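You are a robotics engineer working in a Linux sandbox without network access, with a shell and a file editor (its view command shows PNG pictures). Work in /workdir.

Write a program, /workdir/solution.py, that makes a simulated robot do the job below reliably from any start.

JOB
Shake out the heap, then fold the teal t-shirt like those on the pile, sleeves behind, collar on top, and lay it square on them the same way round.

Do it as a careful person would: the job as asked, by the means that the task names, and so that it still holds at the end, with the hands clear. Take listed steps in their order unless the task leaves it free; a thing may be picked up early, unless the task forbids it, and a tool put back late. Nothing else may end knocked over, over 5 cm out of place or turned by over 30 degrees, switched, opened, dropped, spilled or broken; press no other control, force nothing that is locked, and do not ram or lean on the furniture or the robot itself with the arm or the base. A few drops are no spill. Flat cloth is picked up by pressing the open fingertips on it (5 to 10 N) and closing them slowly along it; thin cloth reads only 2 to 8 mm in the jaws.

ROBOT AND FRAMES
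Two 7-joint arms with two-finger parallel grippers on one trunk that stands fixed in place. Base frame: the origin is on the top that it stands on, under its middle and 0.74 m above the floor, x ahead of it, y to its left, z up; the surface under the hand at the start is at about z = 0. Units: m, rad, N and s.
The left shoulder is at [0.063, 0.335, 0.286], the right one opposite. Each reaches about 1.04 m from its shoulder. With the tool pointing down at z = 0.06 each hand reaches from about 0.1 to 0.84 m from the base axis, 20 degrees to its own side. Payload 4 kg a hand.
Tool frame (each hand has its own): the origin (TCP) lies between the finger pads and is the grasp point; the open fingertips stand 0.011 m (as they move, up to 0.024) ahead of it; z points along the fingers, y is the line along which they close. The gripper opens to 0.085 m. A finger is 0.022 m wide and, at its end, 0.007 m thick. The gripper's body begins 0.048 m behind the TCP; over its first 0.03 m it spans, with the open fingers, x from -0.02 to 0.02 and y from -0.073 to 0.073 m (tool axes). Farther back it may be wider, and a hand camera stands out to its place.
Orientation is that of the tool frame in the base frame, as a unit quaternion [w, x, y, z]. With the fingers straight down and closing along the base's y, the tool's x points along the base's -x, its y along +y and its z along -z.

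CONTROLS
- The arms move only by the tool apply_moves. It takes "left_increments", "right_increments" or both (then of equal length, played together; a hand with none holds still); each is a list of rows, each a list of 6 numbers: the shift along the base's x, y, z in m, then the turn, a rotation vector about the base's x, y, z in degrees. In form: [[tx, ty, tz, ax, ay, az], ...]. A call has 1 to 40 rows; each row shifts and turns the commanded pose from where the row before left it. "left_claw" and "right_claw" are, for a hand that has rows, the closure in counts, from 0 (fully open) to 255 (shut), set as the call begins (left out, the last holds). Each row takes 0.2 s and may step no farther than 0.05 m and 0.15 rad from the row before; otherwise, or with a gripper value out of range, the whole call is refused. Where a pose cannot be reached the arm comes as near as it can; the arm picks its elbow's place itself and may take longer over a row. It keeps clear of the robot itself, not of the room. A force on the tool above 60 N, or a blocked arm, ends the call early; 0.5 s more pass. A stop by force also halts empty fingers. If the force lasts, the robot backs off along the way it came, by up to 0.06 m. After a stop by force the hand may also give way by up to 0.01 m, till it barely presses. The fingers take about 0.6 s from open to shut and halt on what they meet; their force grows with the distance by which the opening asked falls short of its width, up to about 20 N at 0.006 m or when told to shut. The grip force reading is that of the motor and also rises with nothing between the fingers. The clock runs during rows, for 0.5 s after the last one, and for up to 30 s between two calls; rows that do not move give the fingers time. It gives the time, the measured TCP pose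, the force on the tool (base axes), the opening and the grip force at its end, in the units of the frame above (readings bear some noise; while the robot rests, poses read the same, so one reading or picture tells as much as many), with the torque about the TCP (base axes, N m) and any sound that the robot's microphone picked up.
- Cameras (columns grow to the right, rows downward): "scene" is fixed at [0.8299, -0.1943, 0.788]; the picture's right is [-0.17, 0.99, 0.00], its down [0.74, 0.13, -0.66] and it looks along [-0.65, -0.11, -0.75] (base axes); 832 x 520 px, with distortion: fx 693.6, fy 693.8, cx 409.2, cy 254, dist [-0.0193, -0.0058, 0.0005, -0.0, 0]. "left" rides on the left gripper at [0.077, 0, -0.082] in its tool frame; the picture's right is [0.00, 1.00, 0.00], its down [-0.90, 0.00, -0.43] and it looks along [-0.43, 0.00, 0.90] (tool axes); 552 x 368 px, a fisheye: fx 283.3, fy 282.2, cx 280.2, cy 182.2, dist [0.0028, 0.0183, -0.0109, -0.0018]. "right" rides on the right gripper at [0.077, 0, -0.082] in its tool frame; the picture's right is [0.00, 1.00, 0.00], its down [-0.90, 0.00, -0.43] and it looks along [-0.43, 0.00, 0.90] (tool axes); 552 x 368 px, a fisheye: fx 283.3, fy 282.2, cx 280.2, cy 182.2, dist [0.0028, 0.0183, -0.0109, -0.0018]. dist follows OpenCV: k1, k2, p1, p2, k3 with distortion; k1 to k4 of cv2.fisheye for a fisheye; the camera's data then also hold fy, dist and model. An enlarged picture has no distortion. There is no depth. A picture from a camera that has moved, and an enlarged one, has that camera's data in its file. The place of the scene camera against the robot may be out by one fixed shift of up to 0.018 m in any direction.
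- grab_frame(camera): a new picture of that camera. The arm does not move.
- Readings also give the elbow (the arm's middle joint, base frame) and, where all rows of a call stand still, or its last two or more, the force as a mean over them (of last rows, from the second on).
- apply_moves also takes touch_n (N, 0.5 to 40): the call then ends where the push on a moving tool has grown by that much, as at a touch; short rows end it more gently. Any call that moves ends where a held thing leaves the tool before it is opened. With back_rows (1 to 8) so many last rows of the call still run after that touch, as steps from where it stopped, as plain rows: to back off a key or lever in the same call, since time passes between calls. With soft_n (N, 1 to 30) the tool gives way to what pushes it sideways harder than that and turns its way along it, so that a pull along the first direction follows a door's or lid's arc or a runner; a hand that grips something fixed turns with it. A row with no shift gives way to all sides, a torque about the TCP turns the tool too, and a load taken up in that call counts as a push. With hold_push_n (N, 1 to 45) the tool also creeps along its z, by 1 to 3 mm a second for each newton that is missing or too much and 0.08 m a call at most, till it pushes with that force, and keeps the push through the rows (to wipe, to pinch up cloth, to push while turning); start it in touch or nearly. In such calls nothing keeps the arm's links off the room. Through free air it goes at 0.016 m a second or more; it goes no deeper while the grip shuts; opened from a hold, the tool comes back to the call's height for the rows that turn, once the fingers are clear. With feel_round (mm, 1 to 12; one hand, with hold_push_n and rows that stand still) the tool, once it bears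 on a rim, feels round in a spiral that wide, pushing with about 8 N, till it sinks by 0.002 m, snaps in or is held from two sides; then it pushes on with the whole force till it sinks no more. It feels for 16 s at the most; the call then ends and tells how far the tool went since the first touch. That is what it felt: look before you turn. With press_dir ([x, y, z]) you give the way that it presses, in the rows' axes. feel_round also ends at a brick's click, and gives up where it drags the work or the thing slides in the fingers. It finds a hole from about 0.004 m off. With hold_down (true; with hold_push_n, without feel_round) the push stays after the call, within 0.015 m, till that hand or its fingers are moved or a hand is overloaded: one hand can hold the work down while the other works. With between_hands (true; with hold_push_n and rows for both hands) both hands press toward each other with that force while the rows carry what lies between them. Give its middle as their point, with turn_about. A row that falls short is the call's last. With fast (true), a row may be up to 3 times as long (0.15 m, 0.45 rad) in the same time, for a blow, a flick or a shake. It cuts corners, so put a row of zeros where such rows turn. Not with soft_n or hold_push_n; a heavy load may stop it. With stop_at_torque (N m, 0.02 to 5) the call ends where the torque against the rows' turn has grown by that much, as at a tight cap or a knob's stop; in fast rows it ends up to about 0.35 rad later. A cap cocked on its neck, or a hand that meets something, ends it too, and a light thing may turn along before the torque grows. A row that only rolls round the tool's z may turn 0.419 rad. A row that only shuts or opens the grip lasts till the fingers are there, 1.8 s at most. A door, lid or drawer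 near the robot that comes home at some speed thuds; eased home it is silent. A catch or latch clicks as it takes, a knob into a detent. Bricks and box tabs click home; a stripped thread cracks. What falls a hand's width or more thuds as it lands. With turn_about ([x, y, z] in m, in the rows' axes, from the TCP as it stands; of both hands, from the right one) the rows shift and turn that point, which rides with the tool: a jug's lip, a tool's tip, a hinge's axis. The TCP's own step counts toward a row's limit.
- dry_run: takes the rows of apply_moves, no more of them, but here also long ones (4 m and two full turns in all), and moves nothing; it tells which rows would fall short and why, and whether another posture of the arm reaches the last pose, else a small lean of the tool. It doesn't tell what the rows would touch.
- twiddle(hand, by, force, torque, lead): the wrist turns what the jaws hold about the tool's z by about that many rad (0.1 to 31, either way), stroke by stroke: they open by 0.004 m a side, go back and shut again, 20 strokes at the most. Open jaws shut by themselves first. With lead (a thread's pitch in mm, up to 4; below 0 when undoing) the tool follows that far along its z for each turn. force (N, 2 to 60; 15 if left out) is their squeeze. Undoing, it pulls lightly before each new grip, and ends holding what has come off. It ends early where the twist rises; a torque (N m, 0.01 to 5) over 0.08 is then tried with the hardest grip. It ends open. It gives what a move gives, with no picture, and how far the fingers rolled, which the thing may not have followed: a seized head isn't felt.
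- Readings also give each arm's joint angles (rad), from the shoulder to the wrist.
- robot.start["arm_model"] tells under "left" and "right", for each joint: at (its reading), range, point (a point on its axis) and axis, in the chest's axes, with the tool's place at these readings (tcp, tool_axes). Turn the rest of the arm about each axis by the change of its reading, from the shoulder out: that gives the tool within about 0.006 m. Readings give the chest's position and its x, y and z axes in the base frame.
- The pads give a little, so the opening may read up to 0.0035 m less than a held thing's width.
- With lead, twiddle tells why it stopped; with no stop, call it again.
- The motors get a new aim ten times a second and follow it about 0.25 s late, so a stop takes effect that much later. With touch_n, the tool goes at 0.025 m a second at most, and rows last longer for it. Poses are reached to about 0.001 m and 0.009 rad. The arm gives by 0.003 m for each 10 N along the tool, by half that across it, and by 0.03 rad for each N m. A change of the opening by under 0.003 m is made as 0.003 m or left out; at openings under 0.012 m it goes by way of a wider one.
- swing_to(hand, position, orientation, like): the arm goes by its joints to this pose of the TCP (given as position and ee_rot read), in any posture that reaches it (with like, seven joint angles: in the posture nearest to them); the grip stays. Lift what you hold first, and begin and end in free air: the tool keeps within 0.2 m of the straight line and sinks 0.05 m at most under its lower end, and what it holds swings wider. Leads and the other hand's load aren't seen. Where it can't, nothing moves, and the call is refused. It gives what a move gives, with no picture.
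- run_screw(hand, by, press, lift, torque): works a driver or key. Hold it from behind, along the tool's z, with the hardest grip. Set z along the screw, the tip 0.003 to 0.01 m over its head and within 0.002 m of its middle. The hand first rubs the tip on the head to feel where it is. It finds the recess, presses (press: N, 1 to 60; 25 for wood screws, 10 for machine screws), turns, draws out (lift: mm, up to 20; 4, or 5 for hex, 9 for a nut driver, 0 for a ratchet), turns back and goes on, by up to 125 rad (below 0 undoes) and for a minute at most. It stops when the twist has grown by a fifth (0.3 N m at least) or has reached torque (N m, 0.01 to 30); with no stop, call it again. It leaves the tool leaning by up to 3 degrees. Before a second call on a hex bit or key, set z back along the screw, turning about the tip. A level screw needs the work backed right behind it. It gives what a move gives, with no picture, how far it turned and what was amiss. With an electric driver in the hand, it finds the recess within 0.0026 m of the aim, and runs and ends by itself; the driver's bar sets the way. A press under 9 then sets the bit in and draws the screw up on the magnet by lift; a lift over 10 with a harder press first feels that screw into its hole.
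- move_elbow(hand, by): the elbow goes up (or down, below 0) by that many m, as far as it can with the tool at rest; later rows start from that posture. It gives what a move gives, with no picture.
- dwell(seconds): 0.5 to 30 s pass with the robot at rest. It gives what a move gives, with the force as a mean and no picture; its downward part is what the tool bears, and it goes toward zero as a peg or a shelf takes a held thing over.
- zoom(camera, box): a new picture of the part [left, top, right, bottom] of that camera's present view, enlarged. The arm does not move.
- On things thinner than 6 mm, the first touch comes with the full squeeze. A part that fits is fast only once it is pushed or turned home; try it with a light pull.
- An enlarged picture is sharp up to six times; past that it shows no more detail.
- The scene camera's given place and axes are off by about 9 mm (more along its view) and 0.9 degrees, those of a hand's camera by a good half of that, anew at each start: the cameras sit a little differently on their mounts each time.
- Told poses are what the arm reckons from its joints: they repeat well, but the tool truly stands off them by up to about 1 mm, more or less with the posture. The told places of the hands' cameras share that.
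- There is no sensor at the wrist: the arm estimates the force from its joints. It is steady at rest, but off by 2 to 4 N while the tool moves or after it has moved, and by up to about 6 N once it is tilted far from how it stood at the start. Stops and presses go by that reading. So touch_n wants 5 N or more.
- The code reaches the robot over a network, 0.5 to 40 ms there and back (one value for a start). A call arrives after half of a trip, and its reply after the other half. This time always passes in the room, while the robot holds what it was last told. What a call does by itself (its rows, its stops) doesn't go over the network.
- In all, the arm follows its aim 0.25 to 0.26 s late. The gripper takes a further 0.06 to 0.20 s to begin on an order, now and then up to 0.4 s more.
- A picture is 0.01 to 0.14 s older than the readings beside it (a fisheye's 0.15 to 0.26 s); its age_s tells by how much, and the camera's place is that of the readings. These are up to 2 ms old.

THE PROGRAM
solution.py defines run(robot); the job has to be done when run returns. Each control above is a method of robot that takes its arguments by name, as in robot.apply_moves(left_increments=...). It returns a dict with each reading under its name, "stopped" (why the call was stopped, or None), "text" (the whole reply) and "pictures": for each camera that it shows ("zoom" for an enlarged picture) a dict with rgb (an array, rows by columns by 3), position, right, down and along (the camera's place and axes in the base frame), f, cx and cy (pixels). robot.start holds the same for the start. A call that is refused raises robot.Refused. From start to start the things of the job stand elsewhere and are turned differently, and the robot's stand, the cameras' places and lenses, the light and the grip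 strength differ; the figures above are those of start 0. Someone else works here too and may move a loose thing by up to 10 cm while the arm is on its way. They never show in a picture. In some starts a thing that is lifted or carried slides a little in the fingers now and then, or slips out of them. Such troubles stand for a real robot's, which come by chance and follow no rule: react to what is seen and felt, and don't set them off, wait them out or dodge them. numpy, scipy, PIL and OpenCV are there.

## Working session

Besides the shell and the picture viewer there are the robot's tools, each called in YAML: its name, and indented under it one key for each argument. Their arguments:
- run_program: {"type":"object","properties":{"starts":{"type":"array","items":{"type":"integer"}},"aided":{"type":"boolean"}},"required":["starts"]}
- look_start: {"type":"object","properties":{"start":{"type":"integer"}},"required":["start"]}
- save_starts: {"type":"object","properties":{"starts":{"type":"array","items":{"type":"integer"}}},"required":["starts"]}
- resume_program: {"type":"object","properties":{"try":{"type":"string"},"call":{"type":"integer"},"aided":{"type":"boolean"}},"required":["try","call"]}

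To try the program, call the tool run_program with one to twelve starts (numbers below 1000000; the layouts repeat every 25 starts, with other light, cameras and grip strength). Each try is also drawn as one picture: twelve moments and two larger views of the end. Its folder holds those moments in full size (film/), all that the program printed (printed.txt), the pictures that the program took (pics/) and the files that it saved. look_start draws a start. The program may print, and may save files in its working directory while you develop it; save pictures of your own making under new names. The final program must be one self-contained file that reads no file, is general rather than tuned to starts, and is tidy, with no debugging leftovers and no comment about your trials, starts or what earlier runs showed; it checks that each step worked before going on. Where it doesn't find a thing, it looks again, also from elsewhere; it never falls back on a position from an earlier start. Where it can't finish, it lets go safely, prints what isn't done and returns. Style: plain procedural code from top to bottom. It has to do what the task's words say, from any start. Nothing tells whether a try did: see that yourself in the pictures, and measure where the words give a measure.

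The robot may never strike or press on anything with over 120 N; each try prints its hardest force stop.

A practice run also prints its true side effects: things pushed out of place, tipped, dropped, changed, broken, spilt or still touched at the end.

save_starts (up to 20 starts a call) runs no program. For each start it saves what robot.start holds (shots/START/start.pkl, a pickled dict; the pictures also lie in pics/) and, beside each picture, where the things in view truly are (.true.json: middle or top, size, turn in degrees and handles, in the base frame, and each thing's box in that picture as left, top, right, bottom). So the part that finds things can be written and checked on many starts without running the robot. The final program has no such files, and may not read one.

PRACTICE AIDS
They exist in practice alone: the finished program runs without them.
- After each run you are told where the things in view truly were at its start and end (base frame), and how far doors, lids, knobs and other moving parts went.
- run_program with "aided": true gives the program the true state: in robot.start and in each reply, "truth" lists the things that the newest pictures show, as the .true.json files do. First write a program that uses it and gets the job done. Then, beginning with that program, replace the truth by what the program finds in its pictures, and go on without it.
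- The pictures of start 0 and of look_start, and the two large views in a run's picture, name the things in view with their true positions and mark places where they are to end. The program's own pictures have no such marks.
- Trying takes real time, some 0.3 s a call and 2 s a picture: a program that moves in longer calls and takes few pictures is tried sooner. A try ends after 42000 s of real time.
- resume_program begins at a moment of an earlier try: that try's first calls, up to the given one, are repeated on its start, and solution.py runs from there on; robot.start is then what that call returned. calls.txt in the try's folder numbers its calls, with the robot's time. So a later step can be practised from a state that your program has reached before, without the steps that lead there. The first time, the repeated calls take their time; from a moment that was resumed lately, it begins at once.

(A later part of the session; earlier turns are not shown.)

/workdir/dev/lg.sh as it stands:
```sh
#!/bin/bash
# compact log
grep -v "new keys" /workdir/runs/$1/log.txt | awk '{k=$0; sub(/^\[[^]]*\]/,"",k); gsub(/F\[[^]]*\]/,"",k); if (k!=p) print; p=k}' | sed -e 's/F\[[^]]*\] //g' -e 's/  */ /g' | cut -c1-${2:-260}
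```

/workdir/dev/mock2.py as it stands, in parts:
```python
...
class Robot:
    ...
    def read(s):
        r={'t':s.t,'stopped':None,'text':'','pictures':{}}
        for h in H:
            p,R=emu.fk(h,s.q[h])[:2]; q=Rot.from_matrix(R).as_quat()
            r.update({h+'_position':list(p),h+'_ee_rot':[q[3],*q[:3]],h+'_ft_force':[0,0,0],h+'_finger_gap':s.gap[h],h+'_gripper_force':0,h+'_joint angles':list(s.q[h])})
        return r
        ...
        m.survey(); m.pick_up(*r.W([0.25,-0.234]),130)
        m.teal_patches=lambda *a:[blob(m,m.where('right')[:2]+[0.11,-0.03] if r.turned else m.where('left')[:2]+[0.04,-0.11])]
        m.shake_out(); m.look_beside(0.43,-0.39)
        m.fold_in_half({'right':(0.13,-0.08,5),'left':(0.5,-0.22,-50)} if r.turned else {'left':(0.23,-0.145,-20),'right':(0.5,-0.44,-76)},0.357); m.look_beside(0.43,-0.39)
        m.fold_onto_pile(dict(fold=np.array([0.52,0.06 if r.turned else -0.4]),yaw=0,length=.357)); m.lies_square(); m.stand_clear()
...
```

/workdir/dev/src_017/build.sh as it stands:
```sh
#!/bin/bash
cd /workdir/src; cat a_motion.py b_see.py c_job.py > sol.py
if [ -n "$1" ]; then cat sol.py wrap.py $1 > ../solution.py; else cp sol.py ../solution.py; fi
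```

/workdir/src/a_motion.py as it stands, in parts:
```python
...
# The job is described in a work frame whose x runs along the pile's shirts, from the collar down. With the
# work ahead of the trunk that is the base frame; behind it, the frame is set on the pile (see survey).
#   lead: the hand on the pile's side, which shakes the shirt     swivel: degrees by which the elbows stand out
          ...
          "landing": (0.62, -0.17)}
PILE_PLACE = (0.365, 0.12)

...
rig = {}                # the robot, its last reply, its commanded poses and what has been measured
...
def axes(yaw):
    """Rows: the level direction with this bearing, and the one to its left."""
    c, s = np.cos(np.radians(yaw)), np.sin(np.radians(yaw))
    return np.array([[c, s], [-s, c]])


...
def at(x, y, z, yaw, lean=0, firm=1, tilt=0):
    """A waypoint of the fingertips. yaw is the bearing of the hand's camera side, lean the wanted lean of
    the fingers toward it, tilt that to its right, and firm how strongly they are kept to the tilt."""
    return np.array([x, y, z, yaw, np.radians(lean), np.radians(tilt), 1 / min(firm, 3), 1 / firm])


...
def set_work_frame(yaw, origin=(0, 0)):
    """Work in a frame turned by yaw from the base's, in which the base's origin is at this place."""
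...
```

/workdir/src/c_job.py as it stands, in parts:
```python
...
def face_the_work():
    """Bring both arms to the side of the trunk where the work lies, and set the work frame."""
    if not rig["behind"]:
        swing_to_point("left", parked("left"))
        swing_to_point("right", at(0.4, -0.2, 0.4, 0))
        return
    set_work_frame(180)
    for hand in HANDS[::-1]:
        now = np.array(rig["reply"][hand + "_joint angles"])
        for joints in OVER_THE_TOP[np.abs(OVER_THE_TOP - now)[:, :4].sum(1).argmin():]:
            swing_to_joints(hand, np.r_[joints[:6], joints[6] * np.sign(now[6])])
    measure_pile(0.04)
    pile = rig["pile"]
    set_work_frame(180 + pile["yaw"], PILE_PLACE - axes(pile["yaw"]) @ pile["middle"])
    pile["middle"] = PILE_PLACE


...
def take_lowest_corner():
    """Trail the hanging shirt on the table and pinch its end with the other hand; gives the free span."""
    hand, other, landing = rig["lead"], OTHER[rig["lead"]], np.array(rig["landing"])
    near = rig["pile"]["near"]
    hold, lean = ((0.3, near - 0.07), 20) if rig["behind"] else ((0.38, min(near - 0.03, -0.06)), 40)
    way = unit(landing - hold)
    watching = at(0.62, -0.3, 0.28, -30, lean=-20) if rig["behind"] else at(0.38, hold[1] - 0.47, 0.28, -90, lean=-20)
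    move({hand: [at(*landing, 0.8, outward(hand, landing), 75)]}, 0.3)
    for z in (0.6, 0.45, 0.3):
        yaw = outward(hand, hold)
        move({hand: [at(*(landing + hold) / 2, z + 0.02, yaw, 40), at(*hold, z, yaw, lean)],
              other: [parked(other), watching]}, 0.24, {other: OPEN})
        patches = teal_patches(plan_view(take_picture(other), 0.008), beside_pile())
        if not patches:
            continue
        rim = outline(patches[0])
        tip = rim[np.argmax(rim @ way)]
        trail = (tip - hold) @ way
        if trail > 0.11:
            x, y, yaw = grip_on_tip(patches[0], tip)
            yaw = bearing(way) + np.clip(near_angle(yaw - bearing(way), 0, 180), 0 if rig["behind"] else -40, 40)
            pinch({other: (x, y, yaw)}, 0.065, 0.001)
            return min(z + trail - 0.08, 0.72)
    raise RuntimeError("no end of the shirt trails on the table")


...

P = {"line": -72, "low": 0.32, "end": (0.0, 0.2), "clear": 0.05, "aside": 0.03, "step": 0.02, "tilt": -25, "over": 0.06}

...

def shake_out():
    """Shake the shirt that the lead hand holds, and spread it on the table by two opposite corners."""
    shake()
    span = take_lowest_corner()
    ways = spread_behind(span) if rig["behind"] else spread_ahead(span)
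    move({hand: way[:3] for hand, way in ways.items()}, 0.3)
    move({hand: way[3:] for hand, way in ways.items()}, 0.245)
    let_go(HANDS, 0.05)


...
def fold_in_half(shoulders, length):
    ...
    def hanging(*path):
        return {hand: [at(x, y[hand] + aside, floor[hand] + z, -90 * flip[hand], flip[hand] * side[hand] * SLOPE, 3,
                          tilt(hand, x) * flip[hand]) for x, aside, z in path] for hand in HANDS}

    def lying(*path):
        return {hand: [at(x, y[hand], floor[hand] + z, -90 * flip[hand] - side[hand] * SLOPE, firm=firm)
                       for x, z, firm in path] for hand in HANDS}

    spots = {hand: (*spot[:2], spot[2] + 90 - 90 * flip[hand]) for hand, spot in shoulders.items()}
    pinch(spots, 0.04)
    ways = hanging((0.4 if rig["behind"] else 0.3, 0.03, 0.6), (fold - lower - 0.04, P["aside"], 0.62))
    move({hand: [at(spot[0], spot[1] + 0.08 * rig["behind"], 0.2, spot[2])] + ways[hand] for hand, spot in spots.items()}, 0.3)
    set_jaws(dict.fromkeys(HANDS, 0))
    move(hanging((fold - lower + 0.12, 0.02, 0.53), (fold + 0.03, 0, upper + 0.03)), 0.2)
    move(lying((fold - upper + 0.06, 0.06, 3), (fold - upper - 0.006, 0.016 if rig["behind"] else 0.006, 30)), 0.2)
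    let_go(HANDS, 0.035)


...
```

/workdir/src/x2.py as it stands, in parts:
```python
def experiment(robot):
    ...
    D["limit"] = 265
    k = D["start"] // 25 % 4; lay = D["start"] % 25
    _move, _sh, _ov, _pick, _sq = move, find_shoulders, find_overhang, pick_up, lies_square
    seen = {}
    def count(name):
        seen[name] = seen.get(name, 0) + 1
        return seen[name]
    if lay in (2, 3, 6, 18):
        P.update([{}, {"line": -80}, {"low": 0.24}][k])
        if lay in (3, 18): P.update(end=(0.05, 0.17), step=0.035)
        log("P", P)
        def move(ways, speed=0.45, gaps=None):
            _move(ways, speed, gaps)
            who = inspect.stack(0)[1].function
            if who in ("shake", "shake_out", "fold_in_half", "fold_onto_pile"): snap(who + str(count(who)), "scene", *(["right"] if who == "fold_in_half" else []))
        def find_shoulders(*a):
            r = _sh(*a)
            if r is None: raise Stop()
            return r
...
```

View /workdir/pics/m.png

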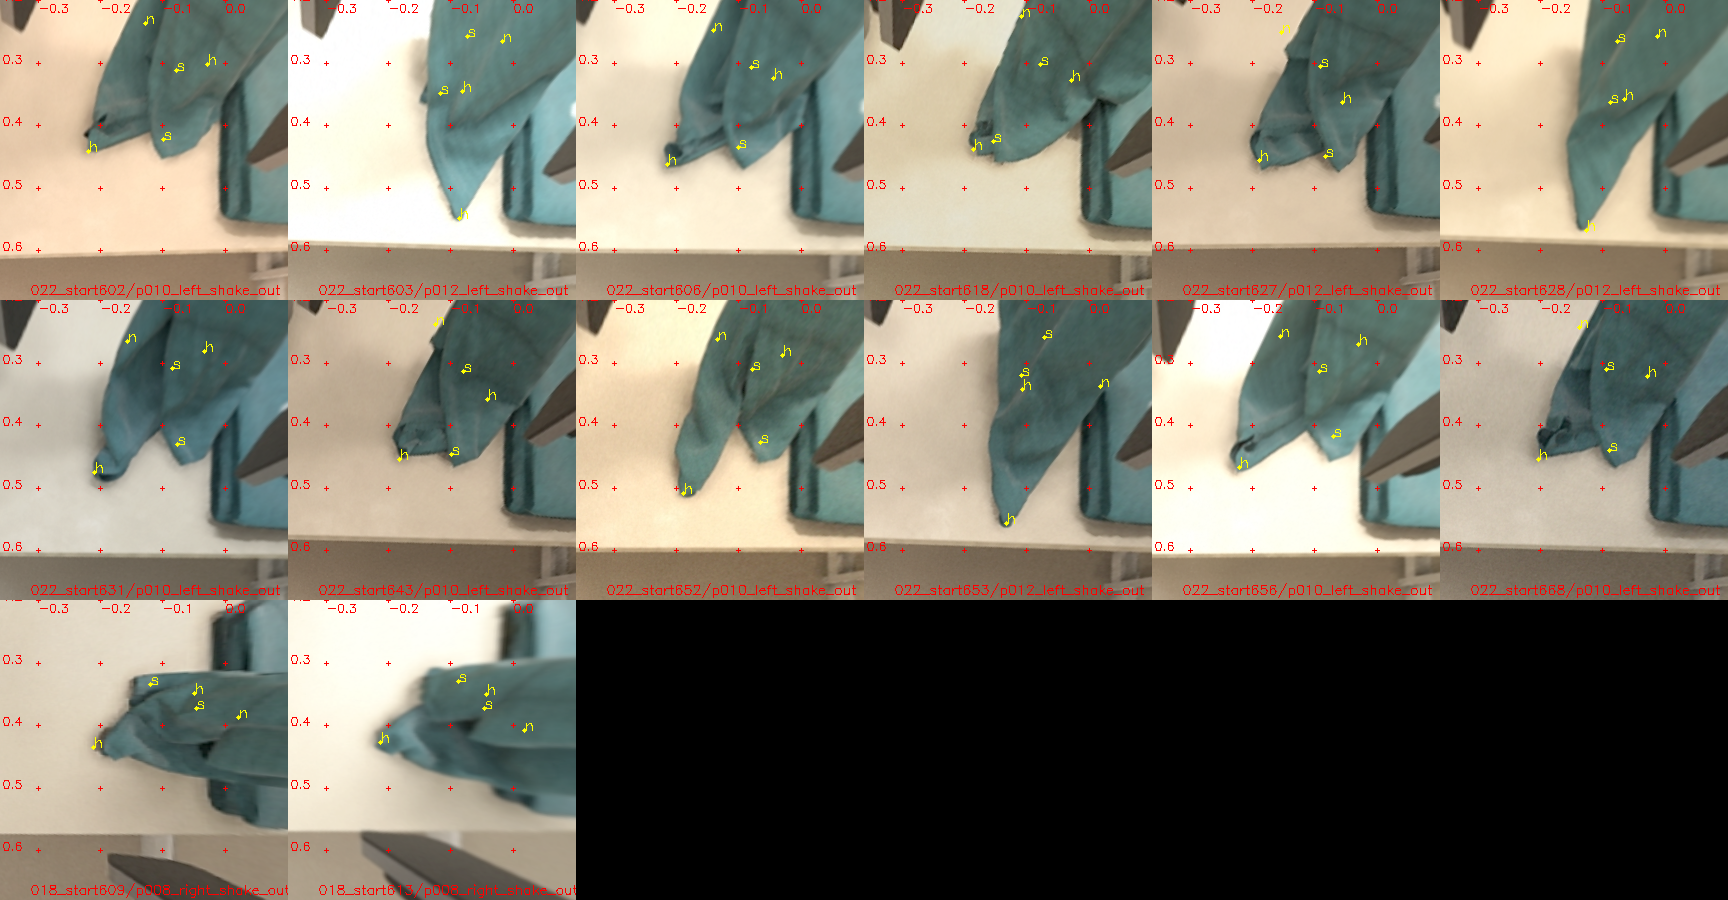

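```bash
cd /workdir; dev/lg.sh 022_start603 | grep -v dwell | cut -c1-200 | sed -n '/find_tip/,/p012/p'; dev/lg.sh 022_start627 | grep -E "PRINT|!!|\->" | cut -c1-200
```

```text
 -> find_tip [0.238, -0.266]
 -> grip_on_tip [0.2576, -0.277, 130]
[56s t=68.3 c40] pick_up<next_step | l [ 0.266 -0.274 0.274] g85.3/0 q[-0.3 -0.7 -2.1 1.4 -0.2 1.4 0.4] | r [0.217 0.152 0.324] g85.3/0 q[ 0.9 -0.7 -1.7 1.3 -0.7 1.6 0.1]
[58s t=70.1 c41] pinch<pick_up | l [ 0.264 -0.275 0.156] g75.3/0 q[-0.4 -0.7 -2.2 1.6 -0.4 1.1 0.4] | r [0.217 0.152 0.324] g85.3/0 q[ 0.9 -0.7 -1.7 1.3 -0.7 1.6 0.1]
[74s t=71.4 c42] pinch<pick_up | l [ 0.257 -0.271 0.037] g75.3/0 q[-0.7 -1. -2.4 1.4 -0.6 1.2 0.6] | r [0.217 0.152 0.324] g85.3/0 q[ 0.9 -0.7 -1.7 1.3 -0.7 1.6 0.1]
[104s t=72.5 c43] pinch<pick_up | l [ 0.258 -0.274 0.018] g75.3/1 q[-0.7 -1. -2.4 1.5 -0.6 1.2 0.6] | r [0.217 0.152 0.324] g85.3/0 q[ 0.9 -0.7 -1.7 1.3 -0.7 1.6 0.1]
[138s t=73.8 c44] pinch<pick_up | l [ 0.258 -0.272 0.022] g60.5/0 q[-0.7 -1. -2.4 1.4 -0.6 1.2 0.6] | r [0.217 0.152 0.324] g85.3/0 q[ 0.9 -0.7 -1.7 1.3 -0.7 1.6 0.1]
[168s t=75.0 c45] pinch<pick_up | l [ 0.258 -0.271 0.025] g44.3/0 q[-0.7 -1. -2.4 1.4 -0.6 1.2 0.6] | r [0.217 0.152 0.324] g85.3/0 q[ 0.9 -0.7 -1.7 1.3 -0.7 1.6 0.1]
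[196s t=76.2 c46] pinch<pick_up | l [ 0.257 -0.271 0.027] g28.9/0 q[-0.7 -1. -2.4 1.4 -0.5 1.2 0.6] | r [0.217 0.152 0.324] g85.3/0 q[ 0.9 -0.7 -1.7 1.3 -0.7 1.6 0.1]
[226s t=77.6 c47] pinch<pick_up | l [ 0.258 -0.27 0.027] g14.0/1 q[-0.7 -1. -2.4 1.4 -0.5 1.2 0.6] | r [0.217 0.152 0.324] g85.3/0 q[ 0.9 -0.7 -1.7 1.3 -0.7 1.6 0.1]
[367s t=83.1 c48] pinch<pick_up | l [ 0.258 -0.27 0.028] g5.9/8 q[-0.7 -1. -2.4 1.4 -0.5 1.2 0.6] | r [0.217 0.152 0.324] g85.3/0 q[ 0.9 -0.7 -1.7 1.3 -0.7 1.6 0.1]
[395s t=83.8 c49] set_jaws<pinch | l [ 0.258 -0.27 0.028] g5.9/8 q[-0.7 -1. -2.4 1.4 -0.5 1.2 0.6] | r [0.217 0.152 0.324] g85.3/0 q[ 0.9 -0.7 -1.7 1.3 -0.7 1.6 0.1]
[620s t=91.2 c50] lay_down<next_step | l [ 0.441 -0.101 0.044] g4.3/34 q[-0.4 -1.1 -2.3 1.1 -0.8 1.2 -0.1] | r [0.217 0.153 0.324] g85.3/0 q[ 0.8 -0.7 -1.8 1.2 -0.7 1.7 0.1]
[641s t=92.3 c51] set_jaws<let_go | l [ 0.441 -0.101 0.044] g40.5/0 q[-0.4 -1.1 -2.3 1.1 -0.8 1.2 -0.1] | r [0.218 0.153 0.324] g85.3/0 q[ 0.8 -0.7 -1.8 1.2 -0.7 1.7 0.1]
[659s t=94.2 c52] let_go<lay_down | l [ 0.44 -0.1 0.173] g40.5/0 q[-0.4 -1. -2.3 0.9 -0.7 1.5 -0.1] | r [0.218 0.153 0.324] g85.3/0 q[ 0.8 -0.7 -1.8 1.2 -0.7 1.7 0.1]
[661s t=97.1 c53] pick_up<next_step | l [ 0.68 -0.484 0.323] g40.5/0 q[ 0.7 -0.3 -2.3 1.6 -0.2 1.4 -0.2] | r [ 0.44 -0.099 0.274] g85.3/0 q[ 0.1 -1. -1.5 1.2 -1. 1.8 -1.1]
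[662s t=98.9 c54] pinch<pick_up | l [ 0.68 -0.484 0.323] g40.5/0 q[ 0.7 -0.3 -2.3 1.6 -0.2 1.4 -0.2] | r [ 0.441 -0.1 0.156] g75.3/0 q[ 0.1 -1.1 -1.6 1.4 -1.1 1.6 -1. ]
[664s t=101.4 c55] swing_to swing<swing_to_point | l [ 0.68 -0.484 0.323] g40.5/0 q[ 0.7 -0.3 -2.3 1.6 -0.2 1.4 -0.2] | r [ 0.44 -0.1 0.156] g75.3/0 q[-0.1 -0.8 -2.3 1.4 -0.6 1.2 -1.4]
[665s t=102.5 c56] pinch<pick_up | l [ 0.68 -0.484 0.323] g40.5/0 q[ 0.7 -0.3 -2.3 1.6 -0.2 1.4 -0.2] | r [ 0.44 -0.101 0.038] g75.3/0 q[-0.1 -0.9 -2.4 1.5 -0.7 1. -1.3]
[675s t=103.7 c57] pinch<pick_up | l [ 0.68 -0.484 0.323] g40.5/0 q[ 0.7 -0.3 -2.3 1.6 -0.2 1.4 -0.2] | r [ 0.44 -0.1 0.015] g75.3/0 q[-0.1 -1. -2.4 1.5 -0.7 0.9 -1.2]
[692s t=104.9 c58] pinch<pick_up | l [ 0.68 -0.484 0.323] g40.5/0 q[ 0.7 -0.3 -2.3 1.6 -0.2 1.4 -0.2] | r [ 0.44 -0.1 0.019] g60.5/0 q[-0.1 -1. -2.4 1.5 -0.7 0.9 -1.2]
[713s t=106.2 c59] pinch<pick_up | l [ 0.68 -0.484 0.323] g40.5/0 q[ 0.7 -0.3 -2.3 1.6 -0.2 1.4 -0.2] | r [ 0.44 -0.1 0.022] g45.1/0 q[-0.1 -1. -2.4 1.5 -0.7 0.9 -1.2]
[736s t=107.4 c60] pinch<pick_up | l [ 0.68 -0.484 0.323] g40.5/0 q[ 0.7 -0.3 -2.3 1.6 -0.2 1.4 -0.2] | r [ 0.44 -0.1 0.024] g29.2/0 q[-0.1 -1. -2.4 1.5 -0.7 0.9 -1.2]
[760s t=108.7 c61] pinch<pick_up | l [ 0.68 -0.484 0.323] g40.5/0 q[ 0.7 -0.3 -2.3 1.6 -0.2 1.4 -0.2] | r [ 0.44 -0.1 0.025] g14.0/0 q[-0.1 -1. -2.4 1.5 -0.7 0.9 -1.2]
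[783s t=109.8 c62] pinch<pick_up | l [ 0.68 -0.484 0.323] g40.5/0 q[ 0.7 -0.3 -2.3 1.6 -0.2 1.4 -0.2] | r [ 0.44 -0.1 0.025] g5.1/22 q[-0.1 -1. -2.4 1.5 -0.7 0.9 -1.2]
[797s t=110.6 c63] set_jaws<pinch | l [ 0.68 -0.484 0.323] g40.5/0 q[ 0.7 -0.3 -2.3 1.6 -0.2 1.4 -0.2] | r [ 0.44 -0.1 0.025] g5.1/23 q[-0.1 -1. -2.4 1.5 -0.7 0.9 -1.2]
[886s t=114.8 c64] shake<shake_out | l [ 0.68 -0.483 0.325] g40.5/0 q[ 0.7 -0.3 -2.3 1.6 -0.2 1.4 -0.2] | r [ 0.417 -0.078 0.884] g4.9/21 q[ 0.4 -0.2 -2.2 0.4 0.2 1.3 -0.5]
 p011_scene_shake1 call 65
[1071s t=122.8 c66] shake<shake_out | l [ 0.68 -0.483 0.324] g40.5/0 q[ 0.7 -0.3 -2.3 1.6 -0.2 1.4 -0.2] | r [ 0.416 -0.078 0.886] g4.9/21 q[ 0.3 -0.2 -2.3 0.4 0.3 1.3 -0.5]
[1133s t=125.1 c67] take_lowest_corner<shake_out | l [ 0.68 -0.483 0.324] g40.5/0 q[ 0.7 -0.3 -2.3 1.6 -0.2 1.4 -0.2] | r [ 0.597 -0.162 0.805] g4.9/22 q[-0.1 -0.5 -2.3 0.5 0.2 1. -0.5]
[1256s t=129.9 c68] take_lowest_corner<shake_out | l [ 0.626 -0.303 0.303] g85.3/0 q[ 0.1 -0.5 -2.6 1.3 -0. 1.4 1.7] | r [ 0.288 -0.074 0.621] g4.9/21 q[ 0.4 -0.1 -2.5 0.9 0.3 1.8 -0.6]
 p012_left_shake_out call 70
 -> find_pile None
 -> find_pile {'middle': [0.5059, 0.2676], 'yaw': -45.0, 'length': 0.3637, 'width': 0.275, 'top': 0.04, 'print': [[0.4949, 0.2244], [0.5522, 0.2787]], 'slant': 88.484, 'near': 0.0521}
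 -> find_pile {'middle': [0.4996, 0.2732], 'yaw': -45.6374, 'length': 0.3352, 'width': 0.2728, 'top': 0.04, 'print': [[0.4955, 0.2301], [0.553, 0.284]], 'slant': 88.8287, 'near': 0.056}
 -> find_pile {'middle': [0.374, 0.1216], 'yaw': 0.4821, 'length': 0.3548, 'width': 0.275, 'top': 0.04, 'print': [[0.3895, 0.0844], [0.3909, 0.1626]], 'slant': 88.4402, 'near': -0.02}
 -> true_up_camera 0.0392
 -> find_pile {'middle': [0.3745, 0.1226], 'yaw': 0.9313, 'length': 0.3494, 'width': 0.2716, 'top': 0.0392, 'print': [[0.3907, 0.0862], [0.3919, 0.1636]], 'slant': 88.1516, 'near': -0.018}
 -> find_table_edge 0.588
 -> find_pile {'middle': [0.3733, 0.1199], 'yaw': 0.1447, 'length': 0.3497, 'width': 0.2799, 'top': 0.0392, 'print': [[0.3903, 0.0887], [0.3913, 0.165]], 'slant': 89.1163, 'near': -0.022}
 -> find_tip [0.238, -0.256]
 -> grip_on_tip [0.2572, -0.267, 130]
 -> grip_on_tip [0.4464, -0.1731, 140]
 -> take_lowest_corner 0.7058
 -> find_pile None
 -> find_shoulders None
PRINT dev time limitgrep: warning: stray \ before -
```

```bash
cd /workdir; python3 - <<'E'
s=open('src/a_motion.py').read()
s=s.replace("PILE_PLACE = (0.365, 0.12)","TRUNK_PLACE = (0.2, -0.4)").replace("the frame is set on the pile (see survey).","the frame is turned with the pile.")
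open('src/a_motion.py','w').write(s)
s=open('src/c_job.py').read()
s=s.replace('''    set_work_frame(180 + pile["yaw"], PILE_PLACE - axes(pile["yaw"]) @ pile["middle"])
    pile["middle"] = PILE_PLACE
''','''    set_work_frame(180 + pile["yaw"], TRUNK_PLACE)
    pile["middle"] = axes(pile["yaw"]) @ pile["middle"] + TRUNK_PLACE
''')
s=s.replace('((0.3, near - 0.07), 20) if','((0.18, near - 0.08), 20) if').replace("at(0.62, -0.3, 0.28, -30, lean=-20)","at(0.56, -0.26, 0.28, -30, lean=-20)")
a=s.index('P = {"line"'); b=s.index("def shake_out")
s=s[:a]+'''P = {"aside": 0.03, "step": 0.03, "tilt": -25, "over": 0.06, "clear": 0.08, "out": 0, "up": 0, "gap": 3, "line": -72}


def spread_behind(span):
    """Ways that lay the shoulders of the stretched shirt down from above, between the mast and the pile,
    and lead its hem round the foot of the left arm."""
    y = rig["pile"]["near"] - P["clear"]
    out, up = P["out"], P["up"]
    right = [(0.42, 0.6), (0.48 + out, 0.56), (0.5 + out, 0.52), (0.42 + out, 0.41), (0.3 + out / 2, 0.24), (0.17, 0.12), (0.04, 0.02), (0.04, 0.02)]
    left = [at(*((x, y) + span * axes(P["line"])[0]), z, -50) for x, z in right[1:4]]
    round_foot = [(42, 0.48 + up, -20), (88, 0.45 + up, 10), (118, 0.34 + up, 45), (140, 0.08, 50)]
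    if P["gap"] == 2: round_foot[2:] = [(105, 0.33 + up, 45), (110, 0.08, 50)]
    left += [at(*(rig["shoulder"]["left"][:2] + 0.2 * axes(angle)[0]), z, yaw) for angle, z, yaw in round_foot]
    return {"right": [at(x, y, z, 100) for x, z in right], "left": [at(0.58, -0.3, 0.3, -10)] + left}


'''+s[b:]
s=s.replace("ways = hanging((0.4 if rig[\"behind\"] else 0.3, 0.03, 0.6), (fold","ways = hanging((0.42, -0.06, 0.64) if rig[\"behind\"] else (0.3, 0.03, 0.6), (fold")
open('src/c_job.py','w').write(s)
s=open('src/x2.py').read()
s=s.replace('''        P.update([{}, {"line": -80}, {"low": 0.24}][k])
        if lay in (3, 18): P.update(end=(0.05, 0.17), step=0.035)
''','''        P.update([{}, {"up": 0.06}, {"up": -0.08}, {"out": 0.07}, {"gap": 2, "clear": 0.11}, {"out": 0.07, "line": -82, "clear": 0.1, "up": 0.03}][k + 3 * (lay in (3, 18))])
''')
open('src/x2.py','w').write(s)
s=open('dev/mock2.py').read()
s=s.replace("{'right':(0.13,-0.08,5),'left':(0.5,-0.22,-50)}","{'right':(0.2,-0.085,-12),'left':(0.5,-0.35,-70)}").replace("[0.11,-0.03] if r.turned","[0.13,-0.05] if r.turned")
open('dev/mock2.py','w').write(s)
E
cd src; ./build.sh x2.py; python3 ../dev/names.py; cd ..; python3 dev/mock2.py 2 0.155 0 | cut -c1-250 | sed -n '24,48p'
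```

```text
unused: []
 30 t= 69.3 take_lowest_ r 5 gap 0.26 wall 0.12 lamp 0.23 mast 0.242 0.129 lim j6 0.66 j4 0.41 [0.68 -0.43 0.32] 0 [0.6 -0.2 -2.4 1.6 -0.2 1.4 -0.3] [0.6 -0.16 0.8 ] 79 [-0.1 -0.6 -1.6 0.4 -0.5 1.1 -0.4]
 31 t= 73.4 take_lowest_ r18 gap 0.26 wall -0.16 lamp 0.27 mast 0.214 0.055 lim j3 0.39 j6 0.30 [0.56 -0.26 0.3 ] 12 [0. -0.4 -2.7 1.5 0.  1.3 1.7] [0.16 -0.07 0.61] 68 [1.8 -0.9 -0.2 1.8 -0.7 1.2 0.3] <<<<
 32 t= 74.9 pinch        r 5 gap 0.17 wall -0.16 lamp 0.46 mast 0.040 0.185 lim j3 0.38 j4 0.69 [0.33 -0.12 0.15] 2 [-0.7 -0.8 -2.7 1.3 -0.3 1.1 2.1] [0.16 -0.07 0.61] 68 [1.8 -0.9 -0.2 1.8 -0.7 1.2 0.3] <<<<
 33 t= 76.0 pinch        r 3 gap 0.19 wall -0.16 lamp 0.46 mast 0.046 0.185 lim j3 0.32 j4 0.69 [0.33 -0.12 0.04] 0 [-0.7 -0.9 -2.7 1.4 -0.4 0.9 2.2] [0.16 -0.07 0.61] 68 [1.8 -0.9 -0.2 1.8 -0.7 1.2 0.3] <<<<
 34 t= 77.1 pinch        r 3 gap 0.24 wall -0.16 lamp 0.46 mast 0.056 0.185 lim j3 0.31 j4 0.69 [0.33 -0.12 0.02] 0 [-0.7 -0.9 -2.7 1.4 -0.4 0.9 2.2] [0.16 -0.07 0.61] 68 [1.8 -0.9 -0.2 1.8 -0.7 1.2 0.3] <<<<
 35 t= 77.8 pinch        r 1 gap 0.25 wall -0.16 lamp 0.46 mast 0.058 0.185 lim j3 0.31 j4 0.69 [0.33 -0.12 0.02] 0 [-0.7 -0.9 -2.7 1.4 -0.4 0.9 2.2] [0.16 -0.07 0.61] 68 [1.8 -0.9 -0.2 1.8 -0.7 1.2 0.3] <<<<
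 36 t= 78.5 pinch        r 1 gap 0.25 wall -0.16 lamp 0.46 mast 0.057 0.185 lim j3 0.31 j4 0.69 [0.33 -0.12 0.02] 0 [-0.7 -0.9 -2.7 1.4 -0.4 0.9 2.2] [0.16 -0.07 0.61] 68 [1.8 -0.9 -0.2 1.8 -0.7 1.2 0.3] <<<<
 37 t= 79.2 pinch        r 1 gap 0.25 wall -0.16 lamp 0.46 mast 0.057 0.185 lim j3 0.31 j4 0.69 [0.33 -0.12 0.02] 0 [-0.7 -0.9 -2.7 1.4 -0.4 0.9 2.2] [0.16 -0.07 0.61] 68 [1.8 -0.9 -0.2 1.8 -0.7 1.2 0.3] <<<<
 38 t= 79.9 pinch        r 1 gap 0.25 wall -0.16 lamp 0.46 mast 0.057 0.185 lim j3 0.31 j4 0.69 [0.33 -0.12 0.02] 0 [-0.7 -0.9 -2.7 1.4 -0.4 0.9 2.2] [0.16 -0.07 0.61] 68 [1.8 -0.9 -0.2 1.8 -0.7 1.2 0.3] <<<<
 39 t= 80.6 set_jaws     r 1 gap 0.25 wall -0.16 lamp 0.46 mast 0.057 0.185 lim j3 0.31 j4 0.69 [0.33 -0.12 0.02] 0 [-0.7 -0.9 -2.7 1.4 -0.4 0.9 2.2] [0.16 -0.07 0.61] 68 [1.8 -0.9 -0.2 1.8 -0.7 1.2 0.3] <<<<
 40 t= 85.3 shake_out    r21 gap 0.18 wall -0.14 lamp 0.28 mast 0.059 0.020 lim j3 -0.31 j6 0.18 [0.71 -0.73 0.54] 11 [0.7 0. -3.4 1.1 0.  1.9 0.8] [0.49 -0.07 0.54] 22 [2.5 0.5 -0.4 0.5 0.2 1.8 1.4] <<<<
 41 t= 90.0 shake_out    r21 gap 0.33 wall 0.13 lamp 0.44 mast 0.055 0.063 lim j3 -0.30 j1 0.04 [0.23 -0.55 0.1 ] 8 [0.4 0.7 -1.4 2.4 0.8 0.8 0.7] [0.04 -0.06 0.04] 12 [3.  0.5 -0.3 2.5 0.4 0.4 0.4] <<<<
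 43 t= 91.8 let_go       r 3 gap 0.32 wall 0.13 lamp 0.46 mast 0.070 0.161 lim j4 0.11 j4 0.09 [0.24 -0.55 0.17] 2 [0.1 0.5 -1.8 2.4 0.6 1.  0.8] [0.05 -0.06 0.17] 15 [2.4 0.1 -0.6 2.3 -0.1 1.  1.1]
 44 t= 96.7 untwist      swing d0.03 off0.07 gap 0.33 wall 0.05 lamp 0.46 mast 0.086 0.190 lim j4 0.16 j4 0.24 [0.24 -0.55 0.17] 2 [0.1 0.5 -1.8 2.4 0.6 1.  0.8] [0.05 -0.06 0.17] 15 [1. -0.4 -1.6 2.3 -0.5 1.2 1.8]
 45 t= 98.6 look_down    r 7 gap 0.33 wall 0.08 lamp 0.41 mast 0.084 0.068 lim j4 0.14 j6 0.17 [0.68 -0.43 0.32] 0 [0.2 -0.2 -2.9 1.6 -0.  1.4 -0.4] [0.33 -0.1  0.48] 13 [0.4 -0.6 -1.3 1.2 -0.8 1.9 0.4]
 46 t=102.5 untwist      swing d0.02 off0.07 gap 0.35 wall 0.12 lamp 0.41 mast 0.239 0.071 lim j3 0.17 j6 0.17 [0.68 -0.43 0.32] 0 [0.9 -0.4 -1.8 1.6 -0.4 1.5 -0.1] [0.33 -0.1  0.48] 13 [0.4 -0.6 -1.3 1.2 -0.8 1.9 0.4]
 47 t=104.0 pinch        r 5 gap 0.22 wall 0.12 lamp 0.45 mast 0.150 0.088 lim j4 0.49 j6 0.25 [0.5 -0.35 0.15] 0 [0.4 -0.6 -1.9 2. -0.7 1.  0.1] [0.2 -0.08 0.15] 2 [0.6 -0.9 -1.3 2.2 -1.  1.3 0.6]
 48 t=106.2 untwist      swing d0.02 off0.06 gap 0.22 wall 0.12 lamp 0.51 mast 0.150 0.174 lim j4 0.49 j4 0.34 [0.5 -0.35 0.15] 0 [0.4 -0.6 -1.9 2. -0.7 1.  0.1] [0.2 -0.08 0.15] 2 [0.6 -0.5 -1.8 2.2 -0.6 0.9 0.1]
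 49 t=107.3 pinch        r 3 gap 0.22 wall 0.12 lamp 0.52 mast 0.134 0.157 lim j4 0.36 j4 0.22 [0.5 -0.35 0.04] 0 [0.1 -0.8 -2.2 2.2 -1.  0.8 0.4] [0.2 -0.08 0.04] 0 [0.2 -0.7 -2.3 2.3 -1.  0.6 0.5]
 50 t=108.2 pinch        r 2 gap 0.22 wall 0.12 lamp 0.55 mast 0.129 0.153 lim j4 0.35 j4 0.21 [0.5 -0.35 0.02] 0 [0.1 -0.8 -2.2 2.2 -1.1 0.7 0.4] [0.2 -0.08 0.02] 0 [0.2 -0.7 -2.3 2.3 -1.1 0.6 0.6]
 55 t=115.3 fold_in_half r19 gap 0.20 wall 0.05 lamp 0.32 mast 0.037 0.170 lim j6 0.16 j4 0.24 [0.22 -0.1  0.66] 56 [-0.4 -0.6 -1.8 0.4 -0.2 1.6 0.5] [0.18 0.3 0.67] 59 [1. -0.7 -1.3 0.4 -0.6 1.7 -2.3]
 57 t=119.1 fold_in_half r13 gap 0.27 wall 0.06 lamp 0.36 mast 0.049 0.242 lim j6 0.25 j6 0.37 [0.56 -0.13 0.38] 25 [0.1 -0.5 -2.  1.3 -0.7 1.2 0.2] [0.55 0.28 0.38] 47 [0.3 -1.1 -1.6 0.4 -0.8 1.3 -2.1]
 58 t=122.2 fold_in_half r13 gap 0.21 wall 0.12 lamp 0.62 mast 0.067 0.242 lim j6 0.81 j4 0.40 [0.24 -0.12 0.07] 3 [-0.6 -1.1 -2.2 1.3 -0.8 1.2 0.4] [0.23 0.28 0.07] 0 [0.7 -1.2 -1.9 1.3 -1.1 1.4 -2.3]
 60 t=123.8 let_go       r 2 gap 0.20 wall 0.12 lamp 0.68 mast 0.070 0.242 lim j6 0.55 j6 0.46 [0.24 -0.12 0.17] 11 [-0.6 -1. -2.1 1.1 -0.7 1.5 0.3] [0.23 0.28 0.17] 0 [0.7 -1.1 -1.8 1.2 -1.  1.6 -2.3]
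 61 t=125.7 look_down    r 7 gap 0.19 wall 0.12 lamp 0.41 mast 0.076 0.079 lim j6 0.56 j6 0.39 [0.68 -0.43 0.32] 2 [0.9 -0.4 -1.8 1.6 -0.4 1.5 -0.1] [0.33 -0.1  0.48] 13 [0.3 -0.3 -1.9 1.2 -0.3 1.7 0. ]
```

```bash
cd /workdir; sed -i 's/((0.18, near - 0.08), 20) if/((0.2, near - 0.08), -15) if/' src/c_job.py; sed -i 's/at(\*(landing + hold) \/ 2, z + 0.02, yaw, 40), at(\*hold, z, yaw, lean)/at(*(landing + hold) \/ 2, z + 0.02, yaw, lean), at(*hold, z, yaw, lean)/' src/c_job.py; cd src; ./build.sh x2.py; cd ..; python3 dev/mock2.py 2 0.155 0 | cut -c1-250 | sed -n '24,36p'
```

```text
 30 t= 69.3 take_lowest_ r 5 gap 0.26 wall 0.12 lamp 0.23 mast 0.242 0.129 lim j6 0.66 j4 0.41 [0.68 -0.43 0.32] 0 [0.6 -0.2 -2.4 1.6 -0.2 1.4 -0.3] [0.6 -0.16 0.8 ] 79 [-0.1 -0.6 -1.6 0.4 -0.5 1.1 -0.4]
 31 t= 73.4 take_lowest_ r18 gap 0.26 wall 0.11 lamp 0.25 mast 0.213 0.051 lim j3 0.39 j6 0.03 [0.56 -0.26 0.3 ] 12 [0. -0.4 -2.7 1.5 0.  1.3 1.7] [0.19 -0.06 0.62] 20 [1.3 0.1 -2.  0.9 0.4 2. -0.7]
 32 t= 76.6 untwist      swing d0.01 off0.09 gap 0.38 wall 0.07 lamp 0.25 mast 0.213 0.118 lim j3 0.39 j6 0.03 [0.56 -0.26 0.3 ] 12 [0. -0.4 -2.7 1.5 0.  1.3 1.7] [0.19 -0.06 0.62] 20 [1.5 -0.2 -1.1 0.9 -0.1 2. -0.3]
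 33 t= 78.1 pinch        r 5 gap 0.17 wall 0.07 lamp 0.25 mast 0.053 0.118 lim j3 0.38 j6 0.06 [0.35 -0.12 0.15] 2 [-0.6 -0.8 -2.7 1.3 -0.3 1.1 2.1] [0.19 -0.06 0.62] 20 [1.5 -0.2 -1.1 0.9 -0.1 2. -0.3]
 34 t= 79.2 pinch        r 3 gap 0.19 wall 0.07 lamp 0.25 mast 0.058 0.118 lim j3 0.32 j6 0.06 [0.35 -0.12 0.04] 0 [-0.7 -0.9 -2.7 1.4 -0.4 0.9 2.2] [0.19 -0.06 0.62] 20 [1.5 -0.2 -1.1 0.9 -0.1 2. -0.3]
 35 t= 80.3 pinch        r 3 gap 0.24 wall 0.07 lamp 0.25 mast 0.068 0.118 lim j3 0.31 j6 0.06 [0.35 -0.12 0.02] 0 [-0.7 -0.9 -2.7 1.4 -0.4 0.9 2.2] [0.19 -0.06 0.62] 20 [1.5 -0.2 -1.1 0.9 -0.1 2. -0.3]
 41 t= 88.1 shake_out    r19 gap 0.18 wall 0.08 lamp 0.25 mast 0.073 0.003 lim j3 -0.31 j6 0.09 [0.71 -0.73 0.54] 11 [0.7 0. -3.4 1.1 0.  1.8 0.8] [0.49 -0.07 0.54] 22 [2.3 0.7 -1.3 0.4 1.  1.9 1.3] <<<<
 42 t= 92.8 shake_out    r21 gap 0.18 wall 0.12 lamp 0.44 mast 0.055 0.026 lim j3 -0.30 j4 0.09 [0.23 -0.55 0.1 ] 8 [0.4 0.7 -1.4 2.4 0.8 0.8 0.7] [0.04 -0.06 0.04] 12 [2.6 0.8 -1.  2.4 1.  0.7 -0.3] <<<<
 44 t= 94.6 let_go       r 3 gap 0.16 wall 0.12 lamp 0.54 mast 0.070 0.060 lim j4 0.11 j4 0.10 [0.24 -0.55 0.17] 2 [0.1 0.5 -1.8 2.4 0.6 1.  0.8] [0.05 -0.06 0.17] 15 [1.9 0.7 -1.6 2.3 0.5 1.1 0.2]
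 45 t= 96.5 look_down    r 7 gap 0.16 wall 0.12 lamp 0.41 mast 0.084 0.046 lim j4 0.14 j4 0.31 [0.68 -0.43 0.32] 0 [0.2 -0.2 -2.9 1.6 -0.  1.4 -0.4] [0.33 -0.1  0.48] 13 [1.8 0.3 -1.2 1.2 0.4 1.7 -0.6]
 46 t=100.3 untwist      swing d0.02 off0.07 gap 0.35 wall 0.12 lamp 0.41 mast 0.239 0.046 lim j3 0.17 j6 0.38 [0.68 -0.43 0.32] 0 [0.9 -0.4 -1.8 1.6 -0.4 1.5 -0.1] [0.33 -0.1  0.48] 13 [1.8 0.3 -1.2 1.2 0.4 1.7 -0.6]
 47 t=101.8 pinch        r 5 gap 0.22 wall 0.12 lamp 0.44 mast 0.150 0.066 lim j4 0.49 j4 0.34 [0.5 -0.35 0.15] 0 [0.4 -0.6 -1.9 2. -0.7 1.  0.1] [0.2 -0.08 0.15] 2 [2.  0.4 -1.  2.2 0.5 0.8 -1.2]
 48 t=106.7 untwist      swing d0.07 off0.06 gap 0.22 wall 0.09 lamp 0.47 mast 0.150 0.123 lim j4 0.49 j4 0.34 [0.5 -0.35 0.15] 0 [0.4 -0.6 -1.9 2. -0.7 1.  0.1] [0.2 -0.08 0.15] 2 [0.6 -0.5 -1.8 2.2 -0.6 0.9 0.1]
```

```bash
cd /workdir; python3 - <<'E'
s=open('src/c_job.py').read()
s=s.replace('z, -50) for x, z in right[1:4]]','z, -10) for x, z in right[1:4]]').replace("[(42, 0.48 + up, -20), (88, 0.45 + up, 10),","[(42, 0.48 + up, 10), (88, 0.45 + up, 30),")
s=s.replace('[at(x, y, z, 100) for x, z in right]','[at(x, y, z, 100 - 100 * z, 30 * x) for x, z in right]').replace("((0.2, near - 0.08), -15)","((0.21, near - 0.08), 0)")
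open('src/c_job.py','w').write(s)
E
cd src; ./build.sh x2.py; cd ..; python3 dev/mock2.py 2 0.155 0 | cut -c1-250 | sed -n '24,38p'
```

```text
 30 t= 69.3 take_lowest_ r 5 gap 0.26 wall 0.12 lamp 0.23 mast 0.242 0.129 lim j6 0.66 j4 0.41 [0.68 -0.43 0.32] 0 [0.6 -0.2 -2.4 1.6 -0.2 1.4 -0.3] [0.6 -0.16 0.8 ] 79 [-0.1 -0.6 -1.6 0.4 -0.5 1.1 -0.4]
 31 t= 73.4 take_lowest_ r18 gap 0.26 wall 0.08 lamp 0.25 mast 0.214 0.060 lim j3 0.39 j6 0.08 [0.56 -0.26 0.3 ] 12 [0. -0.4 -2.7 1.5 0.  1.3 1.7] [0.2 -0.06 0.62] 21 [1.5 -0.1 -1.2 0.9 -0.  2. -0.4]
 32 t= 74.9 pinch        r 5 gap 0.17 wall 0.08 lamp 0.25 mast 0.057 0.117 lim j3 0.36 j6 0.09 [0.36 -0.12 0.15] 2 [-0.6 -0.7 -2.7 1.3 -0.3 1.1 2.1] [0.2 -0.06 0.62] 21 [1.5 -0.1 -1.2 0.9 -0.  2. -0.4]
 33 t= 76.0 pinch        r 3 gap 0.19 wall 0.08 lamp 0.25 mast 0.062 0.117 lim j3 0.30 j6 0.09 [0.36 -0.12 0.04] 0 [-0.7 -0.9 -2.8 1.4 -0.4 0.9 2.2] [0.2 -0.06 0.62] 21 [1.5 -0.1 -1.2 0.9 -0.  2. -0.4]
 34 t= 77.1 pinch        r 3 gap 0.24 wall 0.08 lamp 0.25 mast 0.072 0.117 lim j3 0.29 j6 0.09 [0.36 -0.12 0.02] 0 [-0.7 -0.9 -2.8 1.4 -0.4 0.9 2.2] [0.2 -0.06 0.62] 21 [1.5 -0.1 -1.2 0.9 -0.  2. -0.4]
 40 t= 84.7 shake_out    r18 gap 0.17 wall 0.09 lamp 0.25 mast 0.078 0.003 lim j3 -0.32 j6 0.11 [0.71 -0.73 0.54] 11 [0.7 0. -3.4 1.1 0.  1.9 0.1] [0.49 -0.07 0.54] 24 [2.2 0.7 -1.3 0.4 0.8 1.8 0.4] <<<<
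 41 t= 89.4 shake_out    r21 gap 0.15 wall 0.12 lamp 0.45 mast 0.055 0.004 lim j3 -0.31 j4 0.09 [0.23 -0.55 0.1 ] 8 [0.4 0.9 -1.6 2.4 0.9 1.  0.4] [0.04 -0.06 0.04] 12 [2.5 0.8 -1.1 2.4 1.  0.8 -0.3] <<<<
 43 t= 91.2 let_go       r 3 gap 0.14 wall 0.12 lamp 0.56 mast 0.070 0.035 lim j4 0.11 j4 0.10 [0.24 -0.55 0.17] 2 [0.2 0.7 -1.9 2.4 0.7 1.2 0.5] [0.05 -0.06 0.17] 15 [1.9 0.7 -1.7 2.3 0.5 1.1 0.1]
 44 t= 93.1 look_down    r 7 gap 0.13 wall 0.12 lamp 0.41 mast 0.084 0.044 lim j4 0.14 j4 0.31 [0.68 -0.43 0.32] 0 [0.5 -0.2 -2.6 1.6 -0.1 1.4 -0.3] [0.33 -0.1  0.48] 13 [1.8 0.3 -1.3 1.2 0.4 1.7 -0.6]
 45 t= 94.6 pinch        r 5 gap 0.22 wall 0.12 lamp 0.44 mast 0.150 0.064 lim j4 0.48 j4 0.34 [0.5 -0.35 0.15] 0 [0.1 -0.4 -2.4 2.1 -0.3 0.8 -0.2] [0.2 -0.08 0.15] 2 [1.9 0.4 -1.1 2.2 0.5 0.8 -1.2]
 46 t= 99.3 untwist      swing d0.07 off0.06 gap 0.22 wall 0.10 lamp 0.47 mast 0.150 0.120 lim j4 0.48 j4 0.34 [0.5 -0.35 0.15] 0 [0.1 -0.4 -2.4 2.1 -0.3 0.8 -0.2] [0.2 -0.08 0.15] 2 [0.6 -0.5 -1.8 2.2 -0.6 0.9 0.1]
 47 t=101.2 untwist      swing d0.00 off0.06 gap 0.22 wall 0.12 lamp 0.51 mast 0.150 0.181 lim j4 0.48 j4 0.34 [0.5 -0.35 0.15] 0 [0.3 -0.5 -2.  2. -0.6 0.9 0. ] [0.2 -0.08 0.15] 2 [0.6 -0.5 -1.8 2.2 -0.6 0.9 0.1]
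 48 t=102.3 pinch        r 3 gap 0.22 wall 0.12 lamp 0.52 mast 0.134 0.157 lim j4 0.35 j4 0.22 [0.5 -0.35 0.04] 0 [0.1 -0.7 -2.3 2.2 -0.9 0.7 0.3] [0.2 -0.08 0.04] 0 [0.2 -0.7 -2.3 2.3 -1.  0.6 0.5]
 49 t=103.2 pinch        r 2 gap 0.22 wall 0.12 lamp 0.55 mast 0.129 0.153 lim j4 0.35 j4 0.21 [0.5 -0.35 0.02] 0 [0. -0.8 -2.3 2.2 -1.  0.6 0.4] [0.2 -0.08 0.02] 0 [0.2 -0.7 -2.3 2.3 -1.1 0.6 0.6]
 54 t=110.3 fold_in_half r19 gap 0.20 wall 0.05 lamp 0.32 mast 0.037 0.170 lim j6 0.17 j4 0.24 [0.22 -0.1  0.66] 56 [-0.4 -0.6 -1.9 0.4 -0.1 1.5 0.5] [0.18 0.3 0.67] 58 [1. -0.7 -1.3 0.4 -0.6 1.7 -2.3]
```

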